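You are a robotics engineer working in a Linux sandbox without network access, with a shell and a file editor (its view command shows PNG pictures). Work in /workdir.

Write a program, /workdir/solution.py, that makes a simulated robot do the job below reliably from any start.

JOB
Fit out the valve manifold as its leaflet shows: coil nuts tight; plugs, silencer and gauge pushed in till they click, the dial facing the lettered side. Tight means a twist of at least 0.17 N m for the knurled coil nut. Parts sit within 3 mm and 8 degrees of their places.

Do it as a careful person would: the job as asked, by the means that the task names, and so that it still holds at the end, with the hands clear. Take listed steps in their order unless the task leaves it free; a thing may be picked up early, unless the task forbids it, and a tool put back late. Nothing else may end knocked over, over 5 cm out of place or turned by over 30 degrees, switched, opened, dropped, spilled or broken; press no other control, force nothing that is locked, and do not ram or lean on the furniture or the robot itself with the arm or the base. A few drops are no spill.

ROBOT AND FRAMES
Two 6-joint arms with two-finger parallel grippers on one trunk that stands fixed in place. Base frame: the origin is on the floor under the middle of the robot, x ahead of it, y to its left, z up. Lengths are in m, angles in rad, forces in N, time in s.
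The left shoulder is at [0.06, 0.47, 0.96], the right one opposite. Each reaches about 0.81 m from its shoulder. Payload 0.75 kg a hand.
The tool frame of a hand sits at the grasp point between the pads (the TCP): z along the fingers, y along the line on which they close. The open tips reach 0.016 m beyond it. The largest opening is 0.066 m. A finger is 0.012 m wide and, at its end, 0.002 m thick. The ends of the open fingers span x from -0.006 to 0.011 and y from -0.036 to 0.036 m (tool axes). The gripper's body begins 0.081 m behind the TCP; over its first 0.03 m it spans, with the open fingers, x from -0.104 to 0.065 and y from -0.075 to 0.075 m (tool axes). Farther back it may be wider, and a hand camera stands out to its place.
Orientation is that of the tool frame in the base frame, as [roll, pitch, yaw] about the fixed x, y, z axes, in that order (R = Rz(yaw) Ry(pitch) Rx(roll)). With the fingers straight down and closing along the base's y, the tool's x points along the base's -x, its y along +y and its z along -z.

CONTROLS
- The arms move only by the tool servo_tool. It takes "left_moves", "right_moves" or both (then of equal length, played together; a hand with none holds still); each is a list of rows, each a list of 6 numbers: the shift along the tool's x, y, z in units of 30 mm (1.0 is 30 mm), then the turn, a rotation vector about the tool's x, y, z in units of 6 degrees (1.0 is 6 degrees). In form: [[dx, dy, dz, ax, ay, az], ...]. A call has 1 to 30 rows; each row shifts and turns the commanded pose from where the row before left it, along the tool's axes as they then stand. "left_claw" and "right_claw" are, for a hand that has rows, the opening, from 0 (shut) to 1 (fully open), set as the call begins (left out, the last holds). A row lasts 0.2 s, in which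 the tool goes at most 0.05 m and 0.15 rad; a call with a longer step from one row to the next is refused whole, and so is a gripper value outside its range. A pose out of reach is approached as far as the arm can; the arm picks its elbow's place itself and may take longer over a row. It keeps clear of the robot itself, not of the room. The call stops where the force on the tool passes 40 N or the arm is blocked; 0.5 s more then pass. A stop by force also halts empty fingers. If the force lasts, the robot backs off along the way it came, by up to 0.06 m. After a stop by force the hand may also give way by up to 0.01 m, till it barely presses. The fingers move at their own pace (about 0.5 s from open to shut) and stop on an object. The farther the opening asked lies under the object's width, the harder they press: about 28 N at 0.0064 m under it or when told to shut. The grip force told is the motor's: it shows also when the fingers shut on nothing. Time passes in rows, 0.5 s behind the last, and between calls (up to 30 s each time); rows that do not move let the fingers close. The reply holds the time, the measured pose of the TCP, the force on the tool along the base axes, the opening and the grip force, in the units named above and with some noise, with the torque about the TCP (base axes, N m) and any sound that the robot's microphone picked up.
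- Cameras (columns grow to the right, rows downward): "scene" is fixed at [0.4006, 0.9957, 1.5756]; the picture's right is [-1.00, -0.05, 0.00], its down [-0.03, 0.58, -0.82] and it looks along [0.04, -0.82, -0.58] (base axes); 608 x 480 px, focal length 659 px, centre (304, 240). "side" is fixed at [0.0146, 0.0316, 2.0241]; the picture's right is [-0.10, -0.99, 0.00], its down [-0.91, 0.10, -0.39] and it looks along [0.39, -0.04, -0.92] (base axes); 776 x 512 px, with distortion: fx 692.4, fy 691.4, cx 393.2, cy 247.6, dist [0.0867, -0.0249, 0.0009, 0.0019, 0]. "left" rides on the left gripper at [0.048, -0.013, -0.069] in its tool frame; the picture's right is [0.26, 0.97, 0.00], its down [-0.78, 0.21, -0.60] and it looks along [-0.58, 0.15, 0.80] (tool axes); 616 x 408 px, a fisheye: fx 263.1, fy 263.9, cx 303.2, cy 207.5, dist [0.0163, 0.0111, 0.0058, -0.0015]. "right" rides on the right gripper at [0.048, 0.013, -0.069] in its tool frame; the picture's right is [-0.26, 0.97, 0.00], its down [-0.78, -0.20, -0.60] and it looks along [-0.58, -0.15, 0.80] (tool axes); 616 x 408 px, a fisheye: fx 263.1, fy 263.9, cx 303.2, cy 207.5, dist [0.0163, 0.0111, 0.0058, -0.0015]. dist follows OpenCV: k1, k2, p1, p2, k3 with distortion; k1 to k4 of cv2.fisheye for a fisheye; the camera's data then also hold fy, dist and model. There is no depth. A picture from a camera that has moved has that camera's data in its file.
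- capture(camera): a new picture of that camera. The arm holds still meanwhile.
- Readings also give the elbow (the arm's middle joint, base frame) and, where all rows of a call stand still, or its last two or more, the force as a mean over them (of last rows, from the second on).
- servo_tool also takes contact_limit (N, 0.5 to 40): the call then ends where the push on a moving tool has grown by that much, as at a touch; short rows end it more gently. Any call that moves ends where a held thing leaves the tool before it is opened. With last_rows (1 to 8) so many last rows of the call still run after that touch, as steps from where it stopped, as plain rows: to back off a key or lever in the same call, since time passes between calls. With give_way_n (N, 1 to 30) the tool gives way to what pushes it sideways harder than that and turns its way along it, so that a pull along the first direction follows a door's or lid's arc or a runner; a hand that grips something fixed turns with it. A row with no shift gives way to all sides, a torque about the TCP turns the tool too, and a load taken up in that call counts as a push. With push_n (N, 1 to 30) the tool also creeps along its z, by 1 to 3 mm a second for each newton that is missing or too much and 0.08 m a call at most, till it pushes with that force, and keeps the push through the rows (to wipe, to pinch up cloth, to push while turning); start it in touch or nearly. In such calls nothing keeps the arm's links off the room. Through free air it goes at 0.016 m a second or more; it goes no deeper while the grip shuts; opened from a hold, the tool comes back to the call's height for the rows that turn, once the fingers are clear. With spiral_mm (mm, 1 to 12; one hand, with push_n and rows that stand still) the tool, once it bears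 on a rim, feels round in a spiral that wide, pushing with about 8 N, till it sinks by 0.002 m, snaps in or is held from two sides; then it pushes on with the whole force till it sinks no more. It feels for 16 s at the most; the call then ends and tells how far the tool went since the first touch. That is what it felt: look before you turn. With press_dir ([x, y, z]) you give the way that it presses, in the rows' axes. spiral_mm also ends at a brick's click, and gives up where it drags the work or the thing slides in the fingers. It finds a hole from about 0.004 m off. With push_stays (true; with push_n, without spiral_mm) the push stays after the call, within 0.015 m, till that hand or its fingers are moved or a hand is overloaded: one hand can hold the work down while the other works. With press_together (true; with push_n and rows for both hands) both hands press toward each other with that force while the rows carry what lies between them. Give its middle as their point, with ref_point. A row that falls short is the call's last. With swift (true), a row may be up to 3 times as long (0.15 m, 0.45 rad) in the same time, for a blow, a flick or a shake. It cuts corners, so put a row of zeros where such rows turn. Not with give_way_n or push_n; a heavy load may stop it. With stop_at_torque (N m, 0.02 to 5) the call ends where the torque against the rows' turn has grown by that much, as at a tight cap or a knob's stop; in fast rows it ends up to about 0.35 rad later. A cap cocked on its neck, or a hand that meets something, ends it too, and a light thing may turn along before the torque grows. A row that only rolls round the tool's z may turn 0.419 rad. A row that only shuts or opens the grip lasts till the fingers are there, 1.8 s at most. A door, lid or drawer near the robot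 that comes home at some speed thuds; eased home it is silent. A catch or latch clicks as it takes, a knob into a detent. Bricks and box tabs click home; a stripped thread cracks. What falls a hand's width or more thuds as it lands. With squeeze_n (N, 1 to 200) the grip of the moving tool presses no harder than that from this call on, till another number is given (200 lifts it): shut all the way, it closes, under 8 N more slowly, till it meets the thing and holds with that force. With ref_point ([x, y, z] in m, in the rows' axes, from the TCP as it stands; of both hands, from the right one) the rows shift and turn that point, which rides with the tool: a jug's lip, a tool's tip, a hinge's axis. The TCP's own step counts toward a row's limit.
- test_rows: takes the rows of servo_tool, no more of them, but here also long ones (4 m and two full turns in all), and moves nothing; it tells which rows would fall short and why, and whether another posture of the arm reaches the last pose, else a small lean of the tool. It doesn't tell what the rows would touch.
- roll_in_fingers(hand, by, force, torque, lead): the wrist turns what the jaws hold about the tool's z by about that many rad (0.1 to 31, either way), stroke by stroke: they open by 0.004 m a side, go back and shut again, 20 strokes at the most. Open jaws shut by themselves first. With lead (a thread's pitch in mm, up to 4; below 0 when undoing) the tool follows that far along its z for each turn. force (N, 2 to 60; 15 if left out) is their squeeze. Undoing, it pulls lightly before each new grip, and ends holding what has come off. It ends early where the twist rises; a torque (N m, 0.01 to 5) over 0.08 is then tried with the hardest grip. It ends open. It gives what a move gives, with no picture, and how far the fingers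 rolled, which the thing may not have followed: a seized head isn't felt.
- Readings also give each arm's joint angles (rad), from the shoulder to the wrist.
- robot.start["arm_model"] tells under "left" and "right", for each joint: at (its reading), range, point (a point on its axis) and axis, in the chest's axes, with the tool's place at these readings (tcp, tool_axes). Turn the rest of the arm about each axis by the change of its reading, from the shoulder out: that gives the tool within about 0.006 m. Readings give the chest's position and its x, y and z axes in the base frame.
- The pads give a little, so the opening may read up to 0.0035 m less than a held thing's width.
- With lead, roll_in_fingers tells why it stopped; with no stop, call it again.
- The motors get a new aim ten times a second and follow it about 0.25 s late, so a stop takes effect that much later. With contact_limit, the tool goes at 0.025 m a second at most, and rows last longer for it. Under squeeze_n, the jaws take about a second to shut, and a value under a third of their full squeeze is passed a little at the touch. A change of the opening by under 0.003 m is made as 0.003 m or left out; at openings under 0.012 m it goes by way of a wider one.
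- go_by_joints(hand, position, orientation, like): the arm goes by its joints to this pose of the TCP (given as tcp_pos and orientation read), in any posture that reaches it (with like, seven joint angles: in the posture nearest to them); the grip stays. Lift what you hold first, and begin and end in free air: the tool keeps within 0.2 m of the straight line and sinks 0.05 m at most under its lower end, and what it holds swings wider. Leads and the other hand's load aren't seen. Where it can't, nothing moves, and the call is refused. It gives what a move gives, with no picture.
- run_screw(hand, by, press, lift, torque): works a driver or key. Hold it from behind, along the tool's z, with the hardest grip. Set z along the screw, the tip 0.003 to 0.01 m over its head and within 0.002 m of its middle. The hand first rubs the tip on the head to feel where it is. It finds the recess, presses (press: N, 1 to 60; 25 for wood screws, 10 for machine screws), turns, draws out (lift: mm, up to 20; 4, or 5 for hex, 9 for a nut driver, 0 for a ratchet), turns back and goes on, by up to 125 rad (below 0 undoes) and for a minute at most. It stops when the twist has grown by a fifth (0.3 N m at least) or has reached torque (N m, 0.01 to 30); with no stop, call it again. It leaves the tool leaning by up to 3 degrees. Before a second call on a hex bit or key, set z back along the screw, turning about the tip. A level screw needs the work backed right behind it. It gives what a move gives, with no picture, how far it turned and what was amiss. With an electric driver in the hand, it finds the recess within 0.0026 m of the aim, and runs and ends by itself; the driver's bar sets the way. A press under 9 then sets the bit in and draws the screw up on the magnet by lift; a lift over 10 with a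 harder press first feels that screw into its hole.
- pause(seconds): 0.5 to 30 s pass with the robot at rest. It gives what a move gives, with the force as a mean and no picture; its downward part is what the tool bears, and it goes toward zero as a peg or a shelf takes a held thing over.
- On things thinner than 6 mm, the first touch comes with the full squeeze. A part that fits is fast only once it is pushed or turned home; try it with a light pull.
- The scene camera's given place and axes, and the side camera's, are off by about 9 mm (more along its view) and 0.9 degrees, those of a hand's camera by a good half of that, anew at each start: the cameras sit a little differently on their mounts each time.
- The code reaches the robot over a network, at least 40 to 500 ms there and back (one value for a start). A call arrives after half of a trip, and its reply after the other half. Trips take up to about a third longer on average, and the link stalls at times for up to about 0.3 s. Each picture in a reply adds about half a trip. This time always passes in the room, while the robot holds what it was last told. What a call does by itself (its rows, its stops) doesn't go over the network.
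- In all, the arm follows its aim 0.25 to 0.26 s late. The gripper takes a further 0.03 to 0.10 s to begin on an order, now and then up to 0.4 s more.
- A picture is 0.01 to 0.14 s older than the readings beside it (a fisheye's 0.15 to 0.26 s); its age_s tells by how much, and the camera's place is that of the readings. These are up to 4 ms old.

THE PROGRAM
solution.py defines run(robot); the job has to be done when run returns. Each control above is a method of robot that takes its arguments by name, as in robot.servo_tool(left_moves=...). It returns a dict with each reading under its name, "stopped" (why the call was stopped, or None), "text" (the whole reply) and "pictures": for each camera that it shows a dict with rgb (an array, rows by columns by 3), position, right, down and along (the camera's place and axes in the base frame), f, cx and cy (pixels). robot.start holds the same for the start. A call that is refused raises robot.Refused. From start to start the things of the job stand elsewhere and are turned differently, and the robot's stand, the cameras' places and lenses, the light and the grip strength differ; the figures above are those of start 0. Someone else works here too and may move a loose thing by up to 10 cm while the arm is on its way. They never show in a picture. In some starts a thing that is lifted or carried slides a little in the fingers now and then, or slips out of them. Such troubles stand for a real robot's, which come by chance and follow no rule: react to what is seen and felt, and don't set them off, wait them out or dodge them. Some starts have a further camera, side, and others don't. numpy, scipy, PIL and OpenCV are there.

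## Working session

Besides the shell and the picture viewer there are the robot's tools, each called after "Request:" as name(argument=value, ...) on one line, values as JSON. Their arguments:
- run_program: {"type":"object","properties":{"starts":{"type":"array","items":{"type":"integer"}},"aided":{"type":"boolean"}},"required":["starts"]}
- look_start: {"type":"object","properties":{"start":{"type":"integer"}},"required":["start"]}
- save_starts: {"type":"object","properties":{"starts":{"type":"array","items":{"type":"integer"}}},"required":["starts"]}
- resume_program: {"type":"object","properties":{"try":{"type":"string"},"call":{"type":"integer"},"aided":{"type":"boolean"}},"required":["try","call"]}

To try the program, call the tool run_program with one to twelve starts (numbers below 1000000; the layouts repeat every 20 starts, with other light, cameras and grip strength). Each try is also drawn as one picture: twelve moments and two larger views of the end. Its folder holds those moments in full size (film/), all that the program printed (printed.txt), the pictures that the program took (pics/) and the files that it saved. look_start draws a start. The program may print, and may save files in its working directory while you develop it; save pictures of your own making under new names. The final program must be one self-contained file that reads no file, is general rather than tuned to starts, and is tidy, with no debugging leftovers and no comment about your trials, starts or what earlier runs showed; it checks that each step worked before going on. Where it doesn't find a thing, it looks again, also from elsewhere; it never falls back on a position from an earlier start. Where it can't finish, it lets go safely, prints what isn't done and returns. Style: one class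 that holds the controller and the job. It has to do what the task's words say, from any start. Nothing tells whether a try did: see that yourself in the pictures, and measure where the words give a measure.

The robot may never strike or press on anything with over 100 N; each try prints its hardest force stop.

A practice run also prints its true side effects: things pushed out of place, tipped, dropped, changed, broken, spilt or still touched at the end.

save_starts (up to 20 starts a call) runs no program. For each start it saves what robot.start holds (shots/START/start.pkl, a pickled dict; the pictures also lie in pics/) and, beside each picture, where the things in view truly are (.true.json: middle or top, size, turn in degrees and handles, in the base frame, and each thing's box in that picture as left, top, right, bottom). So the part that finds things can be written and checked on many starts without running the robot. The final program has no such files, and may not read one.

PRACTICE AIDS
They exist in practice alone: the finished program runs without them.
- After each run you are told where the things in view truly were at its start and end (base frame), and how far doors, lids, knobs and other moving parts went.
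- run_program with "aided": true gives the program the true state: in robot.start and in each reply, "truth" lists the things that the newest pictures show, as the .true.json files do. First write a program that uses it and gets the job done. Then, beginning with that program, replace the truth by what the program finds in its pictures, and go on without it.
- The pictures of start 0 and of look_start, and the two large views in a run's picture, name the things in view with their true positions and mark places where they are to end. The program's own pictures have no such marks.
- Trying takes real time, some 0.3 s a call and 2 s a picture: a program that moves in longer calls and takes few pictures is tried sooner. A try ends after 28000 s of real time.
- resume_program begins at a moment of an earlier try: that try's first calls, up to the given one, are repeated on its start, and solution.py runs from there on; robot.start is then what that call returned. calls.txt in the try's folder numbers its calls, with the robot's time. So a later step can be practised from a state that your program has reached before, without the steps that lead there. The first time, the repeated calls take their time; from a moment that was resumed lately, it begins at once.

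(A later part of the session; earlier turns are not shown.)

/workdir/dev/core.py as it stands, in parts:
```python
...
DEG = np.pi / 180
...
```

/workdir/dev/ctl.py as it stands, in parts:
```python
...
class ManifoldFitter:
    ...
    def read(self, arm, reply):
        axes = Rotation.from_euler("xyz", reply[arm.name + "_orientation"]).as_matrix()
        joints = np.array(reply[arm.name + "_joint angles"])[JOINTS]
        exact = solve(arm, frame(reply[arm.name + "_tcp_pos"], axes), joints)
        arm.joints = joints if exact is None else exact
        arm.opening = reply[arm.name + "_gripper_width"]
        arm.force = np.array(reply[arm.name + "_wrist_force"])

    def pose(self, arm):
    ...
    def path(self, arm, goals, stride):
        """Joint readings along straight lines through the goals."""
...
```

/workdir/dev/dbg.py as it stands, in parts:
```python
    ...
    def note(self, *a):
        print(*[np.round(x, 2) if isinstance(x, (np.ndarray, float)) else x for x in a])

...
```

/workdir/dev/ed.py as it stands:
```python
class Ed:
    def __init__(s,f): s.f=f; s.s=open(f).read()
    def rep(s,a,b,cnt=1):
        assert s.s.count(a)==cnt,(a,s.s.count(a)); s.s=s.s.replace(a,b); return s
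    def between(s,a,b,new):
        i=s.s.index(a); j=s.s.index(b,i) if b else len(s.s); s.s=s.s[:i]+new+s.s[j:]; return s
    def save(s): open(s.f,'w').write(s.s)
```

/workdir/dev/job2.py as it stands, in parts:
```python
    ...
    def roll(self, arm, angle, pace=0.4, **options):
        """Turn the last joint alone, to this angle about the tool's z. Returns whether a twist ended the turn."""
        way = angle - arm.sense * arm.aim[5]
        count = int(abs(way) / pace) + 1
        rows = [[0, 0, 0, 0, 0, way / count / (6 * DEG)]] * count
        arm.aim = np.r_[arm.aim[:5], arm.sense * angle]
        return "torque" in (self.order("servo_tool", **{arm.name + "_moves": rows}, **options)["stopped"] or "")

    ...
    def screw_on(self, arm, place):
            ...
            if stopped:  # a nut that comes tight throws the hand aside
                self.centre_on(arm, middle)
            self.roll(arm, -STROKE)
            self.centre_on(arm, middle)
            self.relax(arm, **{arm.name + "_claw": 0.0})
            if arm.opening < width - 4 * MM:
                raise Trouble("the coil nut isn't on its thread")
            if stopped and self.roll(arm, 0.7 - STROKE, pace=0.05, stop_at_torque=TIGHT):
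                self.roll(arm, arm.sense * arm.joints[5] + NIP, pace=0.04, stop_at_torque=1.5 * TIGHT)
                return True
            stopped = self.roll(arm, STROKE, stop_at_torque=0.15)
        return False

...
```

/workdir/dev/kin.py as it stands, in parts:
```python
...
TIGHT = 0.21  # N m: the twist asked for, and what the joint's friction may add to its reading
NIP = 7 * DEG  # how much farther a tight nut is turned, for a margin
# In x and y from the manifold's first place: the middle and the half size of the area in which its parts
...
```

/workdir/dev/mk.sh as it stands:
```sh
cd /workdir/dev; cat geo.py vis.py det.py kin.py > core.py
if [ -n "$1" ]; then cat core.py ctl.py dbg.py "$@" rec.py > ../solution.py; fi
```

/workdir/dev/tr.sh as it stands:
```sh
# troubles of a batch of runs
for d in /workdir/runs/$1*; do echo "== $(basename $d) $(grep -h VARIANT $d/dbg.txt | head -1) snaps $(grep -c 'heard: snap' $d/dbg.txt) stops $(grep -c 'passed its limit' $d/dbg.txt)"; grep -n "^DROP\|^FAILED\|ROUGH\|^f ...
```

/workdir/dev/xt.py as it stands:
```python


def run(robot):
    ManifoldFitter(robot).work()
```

```bash
cd /workdir/dev; cat > /tmp/e.py <<'E'
import sys; sys.path.insert(0,'/workdir/dev')
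from ed import Ed
Ed('job2.py').rep('''                self.roll(arm, arm.sense * arm.joints[5] + NIP, pace=0.04, stop_at_torque=1.5 * TIGHT)
                return True
''','''                self.roll(arm, arm.sense * arm.joints[5] + NIP, pace=0.04)  # no stop here: its recoil twists backward
                self.note('   NIPPED', float(arm.twist))
                if arm.twist > TIGHT:
                    return True
''').save()
Ed('kin.py').rep('NIP = 7 * DEG','NIP = 8 * DEG').save()
Ed('ctl.py').rep('''        arm.force = np.array(reply[arm.name + "_wrist_force"])
''','''        arm.force, arm.twist = np.array(reply[arm.name + "_wrist_force"]), reply[arm.name + "_wrist_torque"][2]
''').save()
E
python3 /tmp/e.py; sh mk.sh job1.py job2.py xt.py; grep -n -A32 "def screw_on" job2.py
```

```text
374:    def screw_on(self, arm, place):
375-        """Start a nut on its thread and turn it, stroke by stroke. Returns whether it ended tight."""
376-        if self.hold_at(arm, place, 2 * MM) > NUT.meets + 5 * MM:
377-            raise Trouble("something is in the coil nut's way")
378-        # A nut that misses the thread slides aside on the tip of the stem, and the more so as it is turned.
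379-        if not arm.held.engaged and self.held_aside(arm, place) > 2.2 * MM:
380-            return False
381-        if arm.sense * arm.joints[5] > STROKE - 1:
382-            self.roll(arm, STROKE - 1.5)
383-        stopped = self.roll(arm, min(arm.sense * arm.joints[5] + np.pi, STROKE), stop_at_torque=0.15)
384-        self.note('   turned', self.held_from(arm, place) / MM)
385-        arm.held.engaged = self.holds_fast(arm, place)
386-        if not arm.held.engaged:
387-            return False
388-        self.relax(arm)
389-        width, arm.held = arm.held.width, None
390-        middle = place[:3, 3] + (NUT.waist + TIP - 2.5 * MM) * UP
391-        for _ in range(16):
392-            self.grip(arm, width + 14 * MM)
393-            if stopped:  # a nut that comes tight throws the hand aside
394-                self.centre_on(arm, middle)
395-            self.roll(arm, -STROKE)
396-            self.centre_on(arm, middle)
397-            self.relax(arm, **{arm.name + "_claw": 0.0})
398-            if arm.opening < width - 4 * MM:
399-                raise Trouble("the coil nut isn't on its thread")
400-            if stopped and self.roll(arm, 0.7 - STROKE, pace=0.05, stop_at_torque=TIGHT):
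401-                self.roll(arm, arm.sense * arm.joints[5] + NIP, pace=0.04)  # no stop here: its recoil twists backward
402-                self.note('   NIPPED', float(arm.twist))
403-                if arm.twist > TIGHT:
404-                    return True
405-            stopped = self.roll(arm, STROKE, stop_at_torque=0.15)
406-        return False
```

Request:
run_program(starts=[159,160,161,162,163,164,165,166,167,168])

```text
start 159: the program ran to its end; ended at 889 s after 478 calls; force stops 0; side effects: none; picture: runs/059_start159/film.png
truly, at the start (base frame, m): solenoid coil middle [0.572, 0.267, 0.766], turned -20.0 degrees; solenoid coil middle [0.577, 0.193, 0.766], turned -98.0 degrees; solenoid coil middle [0.571, 0.121, 0.766], turned -170.0 degrees; knurled coil nut middle [0.49, 0.26, 0.755], turned -90.0 degrees; knurled coil nut middle [0.49, 0.194, 0.755], turned -90.0 degrees; knurled coil nut middle [0.49, 0.128, 0.755], turned -90.0 degrees; pressure gauge middle [0.59, -0.21, 0.787], turned -90.0 degrees; blanking plug middle [0.52, -0.21, 0.772], turned -90.0 degrees; blanking plug middle [0.52, -0.29, 0.772], turned -90.0 degrees; bronze silencer middle [0.59, -0.29, 0.78], turned -90.0 degrees; valve kit board middle [0.52, -0.03, 0.754], turned -90.0 degrees; valve manifold middle [0.55, -0.03, 0.79], turned -90.0 degrees
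truly, at the end (base frame, m): solenoid coil middle [0.574, 0.029, 0.806], turned -87.0 degrees; solenoid coil middle [0.577, -0.027, 0.806], turned -85.0 degrees; solenoid coil middle [0.579, -0.083, 0.806], turned -87.0 degrees; knurled coil nut middle [0.567, 0.028, 0.832], turned -111.0 degrees; knurled coil nut middle [0.57, -0.027, 0.832], turned 8.0 degrees; knurled coil nut middle [0.572, -0.083, 0.832], turned 26.0 degrees; pressure gauge middle [0.514, 0.036, 0.82], turned -87.0 degrees; blanking plug middle [0.517, -0.012, 0.805], turned -73.0 degrees; blanking plug middle [0.519, -0.054, 0.805], turned -56.0 degrees; bronze silencer middle [0.521, -0.096, 0.813], turned -70.0 degrees; sliding jaw middle [0.61, 0.478, 0.751], turned 92.0 degrees; fixed jaw middle [0.61, 0.542, 0.751], turned 92.0 degrees; clamping knob middle [0.697, 0.458, 0.758], turned -90.0 degrees; aluminium billet middle [0.701, 0.54, 0.757], turned 2.0 degrees

start 160: the program ran to its end; ended at 1292 s after 540 calls; force stops 1, the hardest at 40 N; side effects: none; picture: runs/059_start160/film.png
truly, at the start (base frame, m): solenoid coil middle [0.572, 0.267, 0.766], turned -20.0 degrees; solenoid coil middle [0.577, 0.193, 0.766], turned -98.0 degrees; solenoid coil middle [0.571, 0.121, 0.766], turned -170.0 degrees; knurled coil nut middle [0.49, 0.26, 0.755], turned -90.0 degrees; knurled coil nut middle [0.49, 0.194, 0.755], turned -90.0 degrees; knurled coil nut middle [0.49, 0.128, 0.755], turned -90.0 degrees; pressure gauge middle [0.59, -0.21, 0.787], turned -90.0 degrees; blanking plug middle [0.52, -0.21, 0.772], turned -90.0 degrees; blanking plug middle [0.52, -0.29, 0.772], turned -90.0 degrees; bronze silencer middle [0.59, -0.29, 0.78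], turned -90.0 degrees; valve manifold middle [0.55, -0.03, 0.79], turned -90.0 degrees; valve kit board middle [0.52, -0.03, 0.754], turned -90.0 degrees
truly, at the end (base frame, m): solenoid coil middle [0.58, 0.024, 0.806], turned -90.0 degrees; solenoid coil middle [0.58, -0.032, 0.806], turned -90.0 degrees; solenoid coil middle [0.581, -0.088, 0.806], turned -89.0 degrees; knurled coil nut middle [0.573, 0.024, 0.832], turned -113.0 degrees; knurled coil nut middle [0.573, -0.032, 0.832], turned -21.0 degrees; knurled coil nut middle [0.574, -0.088, 0.832], turned 25.0 degrees; pressure gauge middle [0.521, 0.034, 0.82], turned -89.0 degrees; blanking plug middle [0.521, -0.014, 0.805], turned -76.0 degrees; blanking plug middle [0.522, -0.056, 0.805], turned -56.0 degrees; bronze silencer middle [0.522, -0.098, 0.813], turned -72.0 degrees; sliding jaw middle [0.61, 0.478, 0.751], turned 92.0 degrees; fixed jaw middle [0.61, 0.542, 0.751], turned 92.0 degrees; clamping knob middle [0.697, 0.458, 0.758], turned -90.0 degrees; aluminium billet middle [0.701, 0.54, 0.757], turned 2.0 degrees

start 161: the program ran to its end; ended at 990 s after 464 calls; force stops 1, the hardest at 40 N; side effects: none; picture: runs/059_start161/film.png
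truly, at the start (base frame, m): solenoid coil middle [0.572, 0.267, 0.766], turned -20.0 degrees; solenoid coil middle [0.577, 0.193, 0.766], turned -98.0 degrees; solenoid coil middle [0.571, 0.121, 0.766], turned -170.0 degrees; knurled coil nut middle [0.49, 0.26, 0.755], turned -90.0 degrees; knurled coil nut middle [0.49, 0.194, 0.755], turned -90.0 degrees; knurled coil nut middle [0.49, 0.128, 0.755], turned -90.0 degrees; pressure gauge middle [0.59, -0.21, 0.787], turned -90.0 degrees; blanking plug middle [0.52, -0.21, 0.772], turned -90.0 degrees; blanking plug middle [0.52, -0.29, 0.772], turned -90.0 degrees; bronze silencer middle [0.59, -0.29, 0.78], turned -90.0 degrees; valve kit board middle [0.52, -0.03, 0.754], turned -90.0 degrees; valve manifold middle [0.55, -0.03, 0.79], turned -90.0 degrees
truly, at the end (base frame, m): solenoid coil middle [0.552, 0.012, 0.806], turned -90.0 degrees; solenoid coil middle [0.552, -0.044, 0.806], turned -90.0 degrees; solenoid coil middle [0.552, -0.1, 0.806], turned -90.0 degrees; knurled coil nut middle [0.545, 0.012, 0.832], turned -143.0 degrees; knurled coil nut middle [0.545, -0.044, 0.832], turned -6.0 degrees; knurled coil nut middle [0.545, -0.1, 0.832], turned 25.0 degrees; pressure gauge middle [0.493, 0.022, 0.82], turned -89.0 degrees; blanking plug middle [0.493, -0.026, 0.805], turned -75.0 degrees; blanking plug middle [0.493, -0.068, 0.805], turned -60.0 degrees; bronze silencer middle [0.493, -0.11, 0.813], turned -86.0 degrees; sliding jaw middle [0.61, 0.478, 0.751], turned 92.0 degrees; clamping knob middle [0.697, 0.458, 0.758], turned -90.0 degrees; aluminium billet middle [0.701, 0.54, 0.757], turned 2.0 degrees

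start 162: the program ran to its end; ended at 857 s after 442 calls; force stops 0; side effects: none; picture: runs/059_start162/film.png
truly, at the start (base frame, m): solenoid coil middle [0.572, 0.267, 0.766], turned -20.0 degrees; solenoid coil middle [0.577, 0.193, 0.766], turned -98.0 degrees; solenoid coil middle [0.571, 0.121, 0.766], turned -170.0 degrees; knurled coil nut middle [0.49, 0.26, 0.755], turned -90.0 degrees; knurled coil nut middle [0.49, 0.194, 0.755], turned -90.0 degrees; knurled coil nut middle [0.49, 0.128, 0.755], turned -90.0 degrees; pressure gauge middle [0.59, -0.21, 0.787], turned -90.0 degrees; blanking plug middle [0.52, -0.21, 0.772], turned -90.0 degrees; blanking plug middle [0.52, -0.29, 0.772], turned -90.0 degrees; bronze silencer middle [0.59, -0.29, 0.78], turned -90.0 degrees; valve kit board middle [0.52, -0.03, 0.754], turned -90.0 degrees; valve manifold middle [0.55, -0.03, 0.79], turned -90.0 degrees
truly, at the end (base frame, m): solenoid coil middle [0.577, 0.028, 0.806], turned -89.0 degrees; solenoid coil middle [0.578, -0.028, 0.806], turned -90.0 degrees; solenoid coil middle [0.578, -0.084, 0.806], turned -89.0 degrees; knurled coil nut middle [0.57, 0.028, 0.832], turned -127.0 degrees; knurled coil nut middle [0.571, -0.028, 0.832], turned 11.0 degrees; knurled coil nut middle [0.571, -0.084, 0.832], turned 7.0 degrees; pressure gauge middle [0.518, 0.037, 0.82], turned -89.0 degrees; blanking plug middle [0.519, -0.011, 0.805], turned -59.0 degrees; blanking plug middle [0.519, -0.053, 0.805], turned -75.0 degrees; bronze silencer middle [0.52, -0.095, 0.813], turned -73.0 degrees; sliding jaw middle [0.61, 0.478, 0.751], turned 92.0 degrees; fixed jaw middle [0.61, 0.542, 0.751], turned 92.0 degrees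; clamping knob middle [0.697, 0.458, 0.758], turned -90.0 degrees; aluminium billet middle [0.701, 0.54, 0.757], turned 2.0 degrees

start 163: the program ran to its end; ended at 856 s after 433 calls; force stops 1, the hardest at 40 N; side effects: none; picture: runs/059_start163/film.png
truly, at the start (base frame, m): solenoid coil middle [0.572, 0.267, 0.766], turned -20.0 degrees; solenoid coil middle [0.577, 0.193, 0.766], turned -98.0 degrees; solenoid coil middle [0.571, 0.121, 0.766], turned -170.0 degrees; knurled coil nut middle [0.49, 0.26, 0.755], turned -90.0 degrees; knurled coil nut middle [0.49, 0.194, 0.755], turned -90.0 degrees; knurled coil nut middle [0.49, 0.128, 0.755], turned -90.0 degrees; pressure gauge middle [0.59, -0.21, 0.787], turned -90.0 degrees; blanking plug middle [0.52, -0.21, 0.772], turned -90.0 degrees; blanking plug middle [0.52, -0.29, 0.772], turned -90.0 degrees; bronze silencer middle [0.59, -0.29, 0.78], turned -90.0 degrees; valve kit board middle [0.52, -0.03, 0.754], turned -90.0 degrees; valve manifold middle [0.55, -0.03, 0.79], turned -90.0 degrees
truly, at the end (base frame, m): solenoid coil middle [0.58, 0.023, 0.806], turned -92.0 degrees; solenoid coil middle [0.579, -0.033, 0.806], turned -92.0 degrees; solenoid coil middle [0.578, -0.089, 0.806], turned -91.0 degrees; knurled coil nut middle [0.574, 0.024, 0.832], turned -115.0 degrees; knurled coil nut middle [0.572, -0.032, 0.832], turned -24.0 degrees; knurled coil nut middle [0.571, -0.088, 0.832], turned 17.0 degrees; pressure gauge middle [0.522, 0.035, 0.82], turned -91.0 degrees; blanking plug middle [0.521, -0.013, 0.805], turned -75.0 degrees; blanking plug middle [0.52, -0.055, 0.805], turned -59.0 degrees; bronze silencer middle [0.519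, -0.097, 0.813], turned -68.0 degrees; sliding jaw middle [0.61, 0.478, 0.751], turned 92.0 degrees; fixed jaw middle [0.61, 0.542, 0.751], turned 92.0 degrees; clamping knob middle [0.697, 0.458, 0.758], turned -90.0 degrees; aluminium billet middle [0.701, 0.54, 0.757], turned 2.0 degrees

start 164: the program ran to its end; ended at 833 s after 420 calls; force stops 0; side effects: none; picture: runs/059_start164/film.png
truly, at the start (base frame, m): solenoid coil middle [0.572, 0.267, 0.766], turned -20.0 degrees; solenoid coil middle [0.577, 0.193, 0.766], turned -98.0 degrees; solenoid coil middle [0.571, 0.121, 0.766], turned -170.0 degrees; knurled coil nut middle [0.49, 0.26, 0.755], turned -90.0 degrees; knurled coil nut middle [0.49, 0.194, 0.755], turned -90.0 degrees; knurled coil nut middle [0.49, 0.128, 0.755], turned -90.0 degrees; pressure gauge middle [0.59, -0.21, 0.787], turned -90.0 degrees; blanking plug middle [0.52, -0.21, 0.772], turned -90.0 degrees; blanking plug middle [0.52, -0.29, 0.772], turned -90.0 degrees; bronze silencer middle [0.59, -0.29, 0.78], turned -90.0 degrees; valve kit board middle [0.52, -0.03, 0.754], turned -90.0 degrees; valve manifold middle [0.55, -0.03, 0.79], turned -90.0 degrees
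truly, at the end (base frame, m): solenoid coil middle [0.582, 0.022, 0.806], turned -91.0 degrees; solenoid coil middle [0.581, -0.034, 0.806], turned -91.0 degrees; solenoid coil middle [0.58, -0.09, 0.806], turned -90.0 degrees; knurled coil nut middle [0.575, 0.022, 0.832], turned -112.0 degrees; knurled coil nut middle [0.574, -0.034, 0.832], turned 8.0 degrees; knurled coil nut middle [0.573, -0.09, 0.832], turned 19.0 degrees; pressure gauge middle [0.523, 0.033, 0.82], turned -91.0 degrees; blanking plug middle [0.522, -0.015, 0.805], turned -61.0 degrees; blanking plug middle [0.521, -0.057, 0.805], turned -76.0 degrees; bronze silencer middle [0.52, -0.099, 0.813], turned -75.0 degrees; sliding jaw middle [0.61, 0.478, 0.751], turned 92.0 degrees; fixed jaw middle [0.61, 0.542, 0.751], turned 92.0 degrees; clamping knob middle [0.697, 0.458, 0.758], turned -90.0 degrees; aluminium billet middle [0.701, 0.54, 0.757], turned 2.0 degrees

start 165: the program ran to its end; ended at 950 s after 451 calls; force stops 1, the hardest at 40 N; side effects: none; picture: runs/059_start165/film.png
truly, at the start (base frame, m): solenoid coil middle [0.572, 0.267, 0.766], turned -20.0 degrees; solenoid coil middle [0.577, 0.193, 0.766], turned -98.0 degrees; solenoid coil middle [0.571, 0.121, 0.766], turned -170.0 degrees; knurled coil nut middle [0.49, 0.26, 0.755], turned -90.0 degrees; knurled coil nut middle [0.49, 0.194, 0.755], turned -90.0 degrees; knurled coil nut middle [0.49, 0.128, 0.755], turned -90.0 degrees; pressure gauge middle [0.59, -0.21, 0.787], turned -90.0 degrees; blanking plug middle [0.52, -0.21, 0.772], turned -90.0 degrees; blanking plug middle [0.52, -0.29, 0.772], turned -90.0 degrees; bronze silencer middle [0.59, -0.29, 0.78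], turned -90.0 degrees; valve manifold middle [0.55, -0.03, 0.79], turned -90.0 degrees; valve kit board middle [0.52, -0.03, 0.754], turned -90.0 degrees
truly, at the end (base frame, m): solenoid coil middle [0.582, 0.024, 0.806], turned -91.0 degrees; solenoid coil middle [0.581, -0.032, 0.806], turned -91.0 degrees; solenoid coil middle [0.58, -0.088, 0.806], turned -91.0 degrees; knurled coil nut middle [0.575, 0.024, 0.832], turned -128.0 degrees; knurled coil nut middle [0.574, -0.032, 0.832], turned -23.0 degrees; knurled coil nut middle [0.573, -0.088, 0.832], turned 21.0 degrees; pressure gauge middle [0.523, 0.035, 0.82], turned -91.0 degrees; blanking plug middle [0.522, -0.013, 0.805], turned -76.0 degrees; blanking plug middle [0.522, -0.055, 0.805], turned -61.0 degrees; bronze silencer middle [0.521, -0.097, 0.813], turned -92.0 degrees; sliding jaw middle [0.61, 0.478, 0.751], turned 92.0 degrees; fixed jaw middle [0.61, 0.542, 0.751], turned 92.0 degrees; clamping knob middle [0.697, 0.458, 0.758], turned -90.0 degrees; aluminium billet middle [0.701, 0.54, 0.757], turned 2.0 degrees

start 166: the program ran to its end; ended at 831 s after 444 calls; force stops 1, the hardest at 40 N; side effects: none; picture: runs/059_start166/film.png
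truly, at the start (base frame, m): solenoid coil middle [0.572, 0.267, 0.766], turned -20.0 degrees; solenoid coil middle [0.577, 0.193, 0.766], turned -98.0 degrees; solenoid coil middle [0.571, 0.121, 0.766], turned -170.0 degrees; knurled coil nut middle [0.49, 0.26, 0.755], turned -90.0 degrees; knurled coil nut middle [0.49, 0.194, 0.755], turned -90.0 degrees; knurled coil nut middle [0.49, 0.128, 0.755], turned -90.0 degrees; pressure gauge middle [0.59, -0.21, 0.787], turned -90.0 degrees; blanking plug middle [0.52, -0.21, 0.772], turned -90.0 degrees; blanking plug middle [0.52, -0.29, 0.772], turned -90.0 degrees; bronze silencer middle [0.59, -0.29, 0.78], turned -90.0 degrees
truly, at the end (base frame, m): solenoid coil middle [0.581, 0.024, 0.806], turned -90.0 degrees; solenoid coil middle [0.58, -0.032, 0.806], turned -90.0 degrees; solenoid coil middle [0.58, -0.088, 0.806], turned -90.0 degrees; knurled coil nut middle [0.574, 0.024, 0.832], turned -115.0 degrees; knurled coil nut middle [0.573, -0.032, 0.832], turned -33.0 degrees; knurled coil nut middle [0.573, -0.088, 0.832], turned 25.0 degrees; pressure gauge middle [0.522, 0.034, 0.82], turned -91.0 degrees; blanking plug middle [0.522, -0.014, 0.805], turned -61.0 degrees; blanking plug middle [0.521, -0.056, 0.805], turned -59.0 degrees; bronze silencer middle [0.521, -0.098, 0.813], turned -88.0 degrees; sliding jaw middle [0.61, 0.478, 0.751], turned 92.0 degrees; fixed jaw middle [0.61, 0.542, 0.751], turned 92.0 degrees; clamping knob middle [0.697, 0.458, 0.758], turned -90.0 degrees; aluminium billet middle [0.701, 0.54, 0.757], turned 2.0 degrees

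start 167: the program ran to its end; ended at 888 s after 443 calls; force stops 0; side effects: none; picture: runs/059_start167/film.png
truly, at the start (base frame, m): solenoid coil middle [0.572, 0.267, 0.766], turned -20.0 degrees; solenoid coil middle [0.577, 0.193, 0.766], turned -98.0 degrees; solenoid coil middle [0.571, 0.121, 0.766], turned -170.0 degrees; knurled coil nut middle [0.49, 0.26, 0.755], turned -90.0 degrees; knurled coil nut middle [0.49, 0.194, 0.755], turned -90.0 degrees; knurled coil nut middle [0.49, 0.128, 0.755], turned -90.0 degrees; pressure gauge middle [0.59, -0.21, 0.787], turned -90.0 degrees; blanking plug middle [0.52, -0.21, 0.772], turned -90.0 degrees; blanking plug middle [0.52, -0.29, 0.772], turned -90.0 degrees; bronze silencer middle [0.59, -0.29, 0.78], turned -90.0 degrees; valve manifold middle [0.55, -0.03, 0.79], turned -90.0 degrees
truly, at the end (base frame, m): solenoid coil middle [0.557, 0.022, 0.806], turned -87.0 degrees; solenoid coil middle [0.56, -0.034, 0.806], turned -87.0 degrees; solenoid coil middle [0.563, -0.09, 0.806], turned -88.0 degrees; knurled coil nut middle [0.55, 0.021, 0.832], turned -125.0 degrees; knurled coil nut middle [0.553, -0.035, 0.832], turned -19.0 degrees; knurled coil nut middle [0.555, -0.09, 0.832], turned 26.0 degrees; pressure gauge middle [0.498, 0.029, 0.82], turned -87.0 degrees; blanking plug middle [0.5, -0.019, 0.805], turned -57.0 degrees; blanking plug middle [0.502, -0.061, 0.805], turned -58.0 degrees; bronze silencer middle [0.504, -0.103, 0.813], turned -69.0 degrees; sliding jaw middle [0.61, 0.478, 0.751], turned 92.0 degrees; fixed jaw middle [0.61, 0.542, 0.751], turned 92.0 degrees; clamping knob middle [0.697, 0.458, 0.758], turned -90.0 degrees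; aluminium billet middle [0.701, 0.54, 0.757], turned 2.0 degrees

start 168: the program ran to its end; ended at 862 s after 434 calls; force stops 0; side effects: none; picture: runs/059_start168/film.png
truly, at the start (base frame, m): solenoid coil middle [0.572, 0.267, 0.766], turned -20.0 degrees; solenoid coil middle [0.577, 0.193, 0.766], turned -98.0 degrees; solenoid coil middle [0.571, 0.121, 0.766], turned -170.0 degrees; knurled coil nut middle [0.49, 0.26, 0.755], turned -90.0 degrees; knurled coil nut middle [0.49, 0.194, 0.755], turned -90.0 degrees; knurled coil nut middle [0.49, 0.128, 0.755], turned -90.0 degrees; pressure gauge middle [0.59, -0.21, 0.787], turned -90.0 degrees; blanking plug middle [0.52, -0.21, 0.772], turned -90.0 degrees; blanking plug middle [0.52, -0.29, 0.772], turned -90.0 degrees; bronze silencer middle [0.59, -0.29, 0.78], turned -90.0 degrees; valve kit board middle [0.52, -0.03, 0.754], turned -90.0 degrees; valve manifold middle [0.55, -0.03, 0.79], turned -90.0 degrees
truly, at the end (base frame, m): solenoid coil middle [0.58, 0.023, 0.806], turned -89.0 degrees; solenoid coil middle [0.58, -0.033, 0.806], turned -90.0 degrees; solenoid coil middle [0.579, -0.089, 0.806], turned -90.0 degrees; knurled coil nut middle [0.574, 0.023, 0.832], turned -127.0 degrees; knurled coil nut middle [0.573, -0.033, 0.832], turned 11.0 degrees; knurled coil nut middle [0.573, -0.089, 0.832], turned 24.0 degrees; pressure gauge middle [0.522, 0.034, 0.82], turned -91.0 degrees; blanking plug middle [0.521, -0.014, 0.805], turned -75.0 degrees; blanking plug middle [0.521, -0.056, 0.805], turned -60.0 degrees; bronze silencer middle [0.521, -0.098, 0.813], turned -74.0 degrees; sliding jaw middle [0.61, 0.478, 0.751], turned 92.0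 degrees; fixed jaw middle [0.61, 0.542, 0.751], turned 92.0 degrees
```

```bash
cd /workdir/dev; ls ../runs | tail -3; sh tr.sh 059 2>&1 | head -80; grep -h NIPPED ../runs/059*/dbg.txt | head -40
```

```text
059_start166
059_start167
059_start168
== 059_start159  snaps 4 stops 0
303:fitting the coil nut 1: the coil nut slipped out of the fingers
== 059_start160  snaps 4 stops 2
497:fitting the coil nut 3: the coil nut isn't on its thread
757:fitting the gauge in port P: the gauge slipped out of the fingers
776:plan False ROUGH 30.8 [ 0.   -0.01  0.04 -2.04 -0.82  0.23] [ 0.65 -0.15  0.75] 64 -> [ 0.41 -0.27  0.75] 
785:fitting the gauge in port P: the gauge slipped out of the fingers
813:plan False ROUGH 30.53 [ 0.01 -0.01  0.02 -0.6  -0.52  0.08] [ 0.65 -0.2   0.79] 146 -> [ 0.42 -0.26  0.79
850:fitting the gauge in port P: the gauge isn't where it was
== 059_start161  snaps 4 stops 2
748:fitting the gauge in port P: the gauge slipped out of the fingers
== 059_start162  snaps 4 stops 0
== 059_start163  snaps 4 stops 2
== 059_start164  snaps 4 stops 0
== 059_start165  snaps 4 stops 2
== 059_start166  snaps 4 stops 2
== 059_start167  snaps 4 stops 0
== 059_start168  snaps 4 stops 0
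156:fitting the coil 1: the coil isn't where it was
   NIPPED 0.49
   NIPPED 0.46
   NIPPED 0.39
   NIPPED 0.47
   NIPPED 0.46
   NIPPED 0.4
   NIPPED 0.4
   NIPPED 0.43
   NIPPED 0.48
   NIPPED 0.57
   NIPPED 0.49
   NIPPED 0.53
   NIPPED 0.49
   NIPPED 0.54
   NIPPED 0.38
   NIPPED 0.48
   NIPPED 0.43
   NIPPED 0.41
   NIPPED 0.48
   NIPPED 0.44
   NIPPED 0.4
   NIPPED 0.47
   NIPPED 0.42
   NIPPED 0.4
   NIPPED 0.49
   NIPPED 0.44
   NIPPED 0.4
   NIPPED 0.48
   NIPPED 0.42
   NIPPED 0.37
```

```bash
cd /workdir/dev; cat final.py; python3 final.py; wc -l final_solution.py; diff final_run054.py final_solution.py
```

```text
import re
src=''.join(open(f).read() for f in 'geo.py vis.py det.py kin.py ctl.py job1.py job2.py xt.py'.split())
lines=[l for l in src.split('\n') if not re.match(r'\s*self\.(note|note_call|note_fit|note_view|checkpoint)\(',l) and '# DEBUG' not in l]
src=re.sub(r'\n{4,}','\n\n\n','\n'.join(lines))
open('/workdir/dev/final_solution.py','w').write(src)
compile(src,'s','exec')
print(len(lines),[ (i+1,len(l)) for i,l in enumerate(src.split('\n')) if len(l)>120], re.findall(r'.*(?:note|DEBUG|checkpoint).*',src))
1845 [] []
1843 final_solution.py
736a737
> NIP = 8 * DEG  # how much farther a tight nut is turned, for a margin
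902c903
<         arm.force = np.array(reply[arm.name + "_wrist_force"])
---
>         arm.force, arm.twist = np.array(reply[arm.name + "_wrist_force"]), reply[arm.name + "_wrist_torque"][2]
1637c1638,1640
<                 return True
---
>                 self.roll(arm, arm.sense * arm.joints[5] + NIP, pace=0.04)  # no stop here: its recoil twists backward
>                 if arm.twist > TIGHT:
>                     return True
```

```bash
cd /workdir/dev; grep -il "crack" ../runs/059*/* 2>/dev/null | head; sed -n 1605,1650p final_solution.py; cp final_solution.py ../solution.py; cp final_solution.py final_run060.py
```

```text
    def centre_on(self, arm, point):
        """Bring the open hand, pointing down, to a point."""
        for _ in range(3):
            if np.any(np.abs(self.pose(arm)[:3, 3] - point) > np.array([3.5, 3.5, 2.2]) * MM):
                self.go(arm, untwisted(frame(point, DOWN), self.pose(arm)), stride=0.004, rest=1)

    def screw_on(self, arm, place):
        """Start a nut on its thread and turn it, stroke by stroke. Returns whether it ended tight."""
        if self.hold_at(arm, place, 2 * MM) > NUT.meets + 5 * MM:
            raise Trouble("something is in the coil nut's way")
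        # A nut that misses the thread slides aside on the tip of the stem, and the more so as it is turned.
        if not arm.held.engaged and self.held_aside(arm, place) > 2.2 * MM:
            return False
        if arm.sense * arm.joints[5] > STROKE - 1:
            self.roll(arm, STROKE - 1.5)
        stopped = self.roll(arm, min(arm.sense * arm.joints[5] + np.pi, STROKE), stop_at_torque=0.15)
        arm.held.engaged = self.holds_fast(arm, place)
        if not arm.held.engaged:
            return False
        self.relax(arm)
        width, arm.held = arm.held.width, None
        middle = place[:3, 3] + (NUT.waist + TIP - 2.5 * MM) * UP
        for _ in range(16):
            self.grip(arm, width + 14 * MM)
            if stopped:  # a nut that comes tight throws the hand aside
                self.centre_on(arm, middle)
            self.roll(arm, -STROKE)
            self.centre_on(arm, middle)
            self.relax(arm, **{arm.name + "_claw": 0.0})
            if arm.opening < width - 4 * MM:
                raise Trouble("the coil nut isn't on its thread")
            if stopped and self.roll(arm, 0.7 - STROKE, pace=0.05, stop_at_torque=TIGHT):
                self.roll(arm, arm.sense * arm.joints[5] + NIP, pace=0.04)  # no stop here: its recoil twists backward
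                if arm.twist > TIGHT:
                    return True
            stopped = self.roll(arm, STROKE, stop_at_torque=0.15)
        return False

    def in_port(self, arm, place):
        """Whether the held part's tube end is in its port, to judge by where the hand is."""
        return self.held_from(arm, place)[2] < 6.5 * MM and self.held_aside(arm, place) < 4.5 * MM

    def push_in(self, arm, place, home):
        """Feel a tube end into its port and, if it is held as it should be, push it until it clicks."""
        held, (first, *further) = arm.held, arm.held.kind.pushes
```

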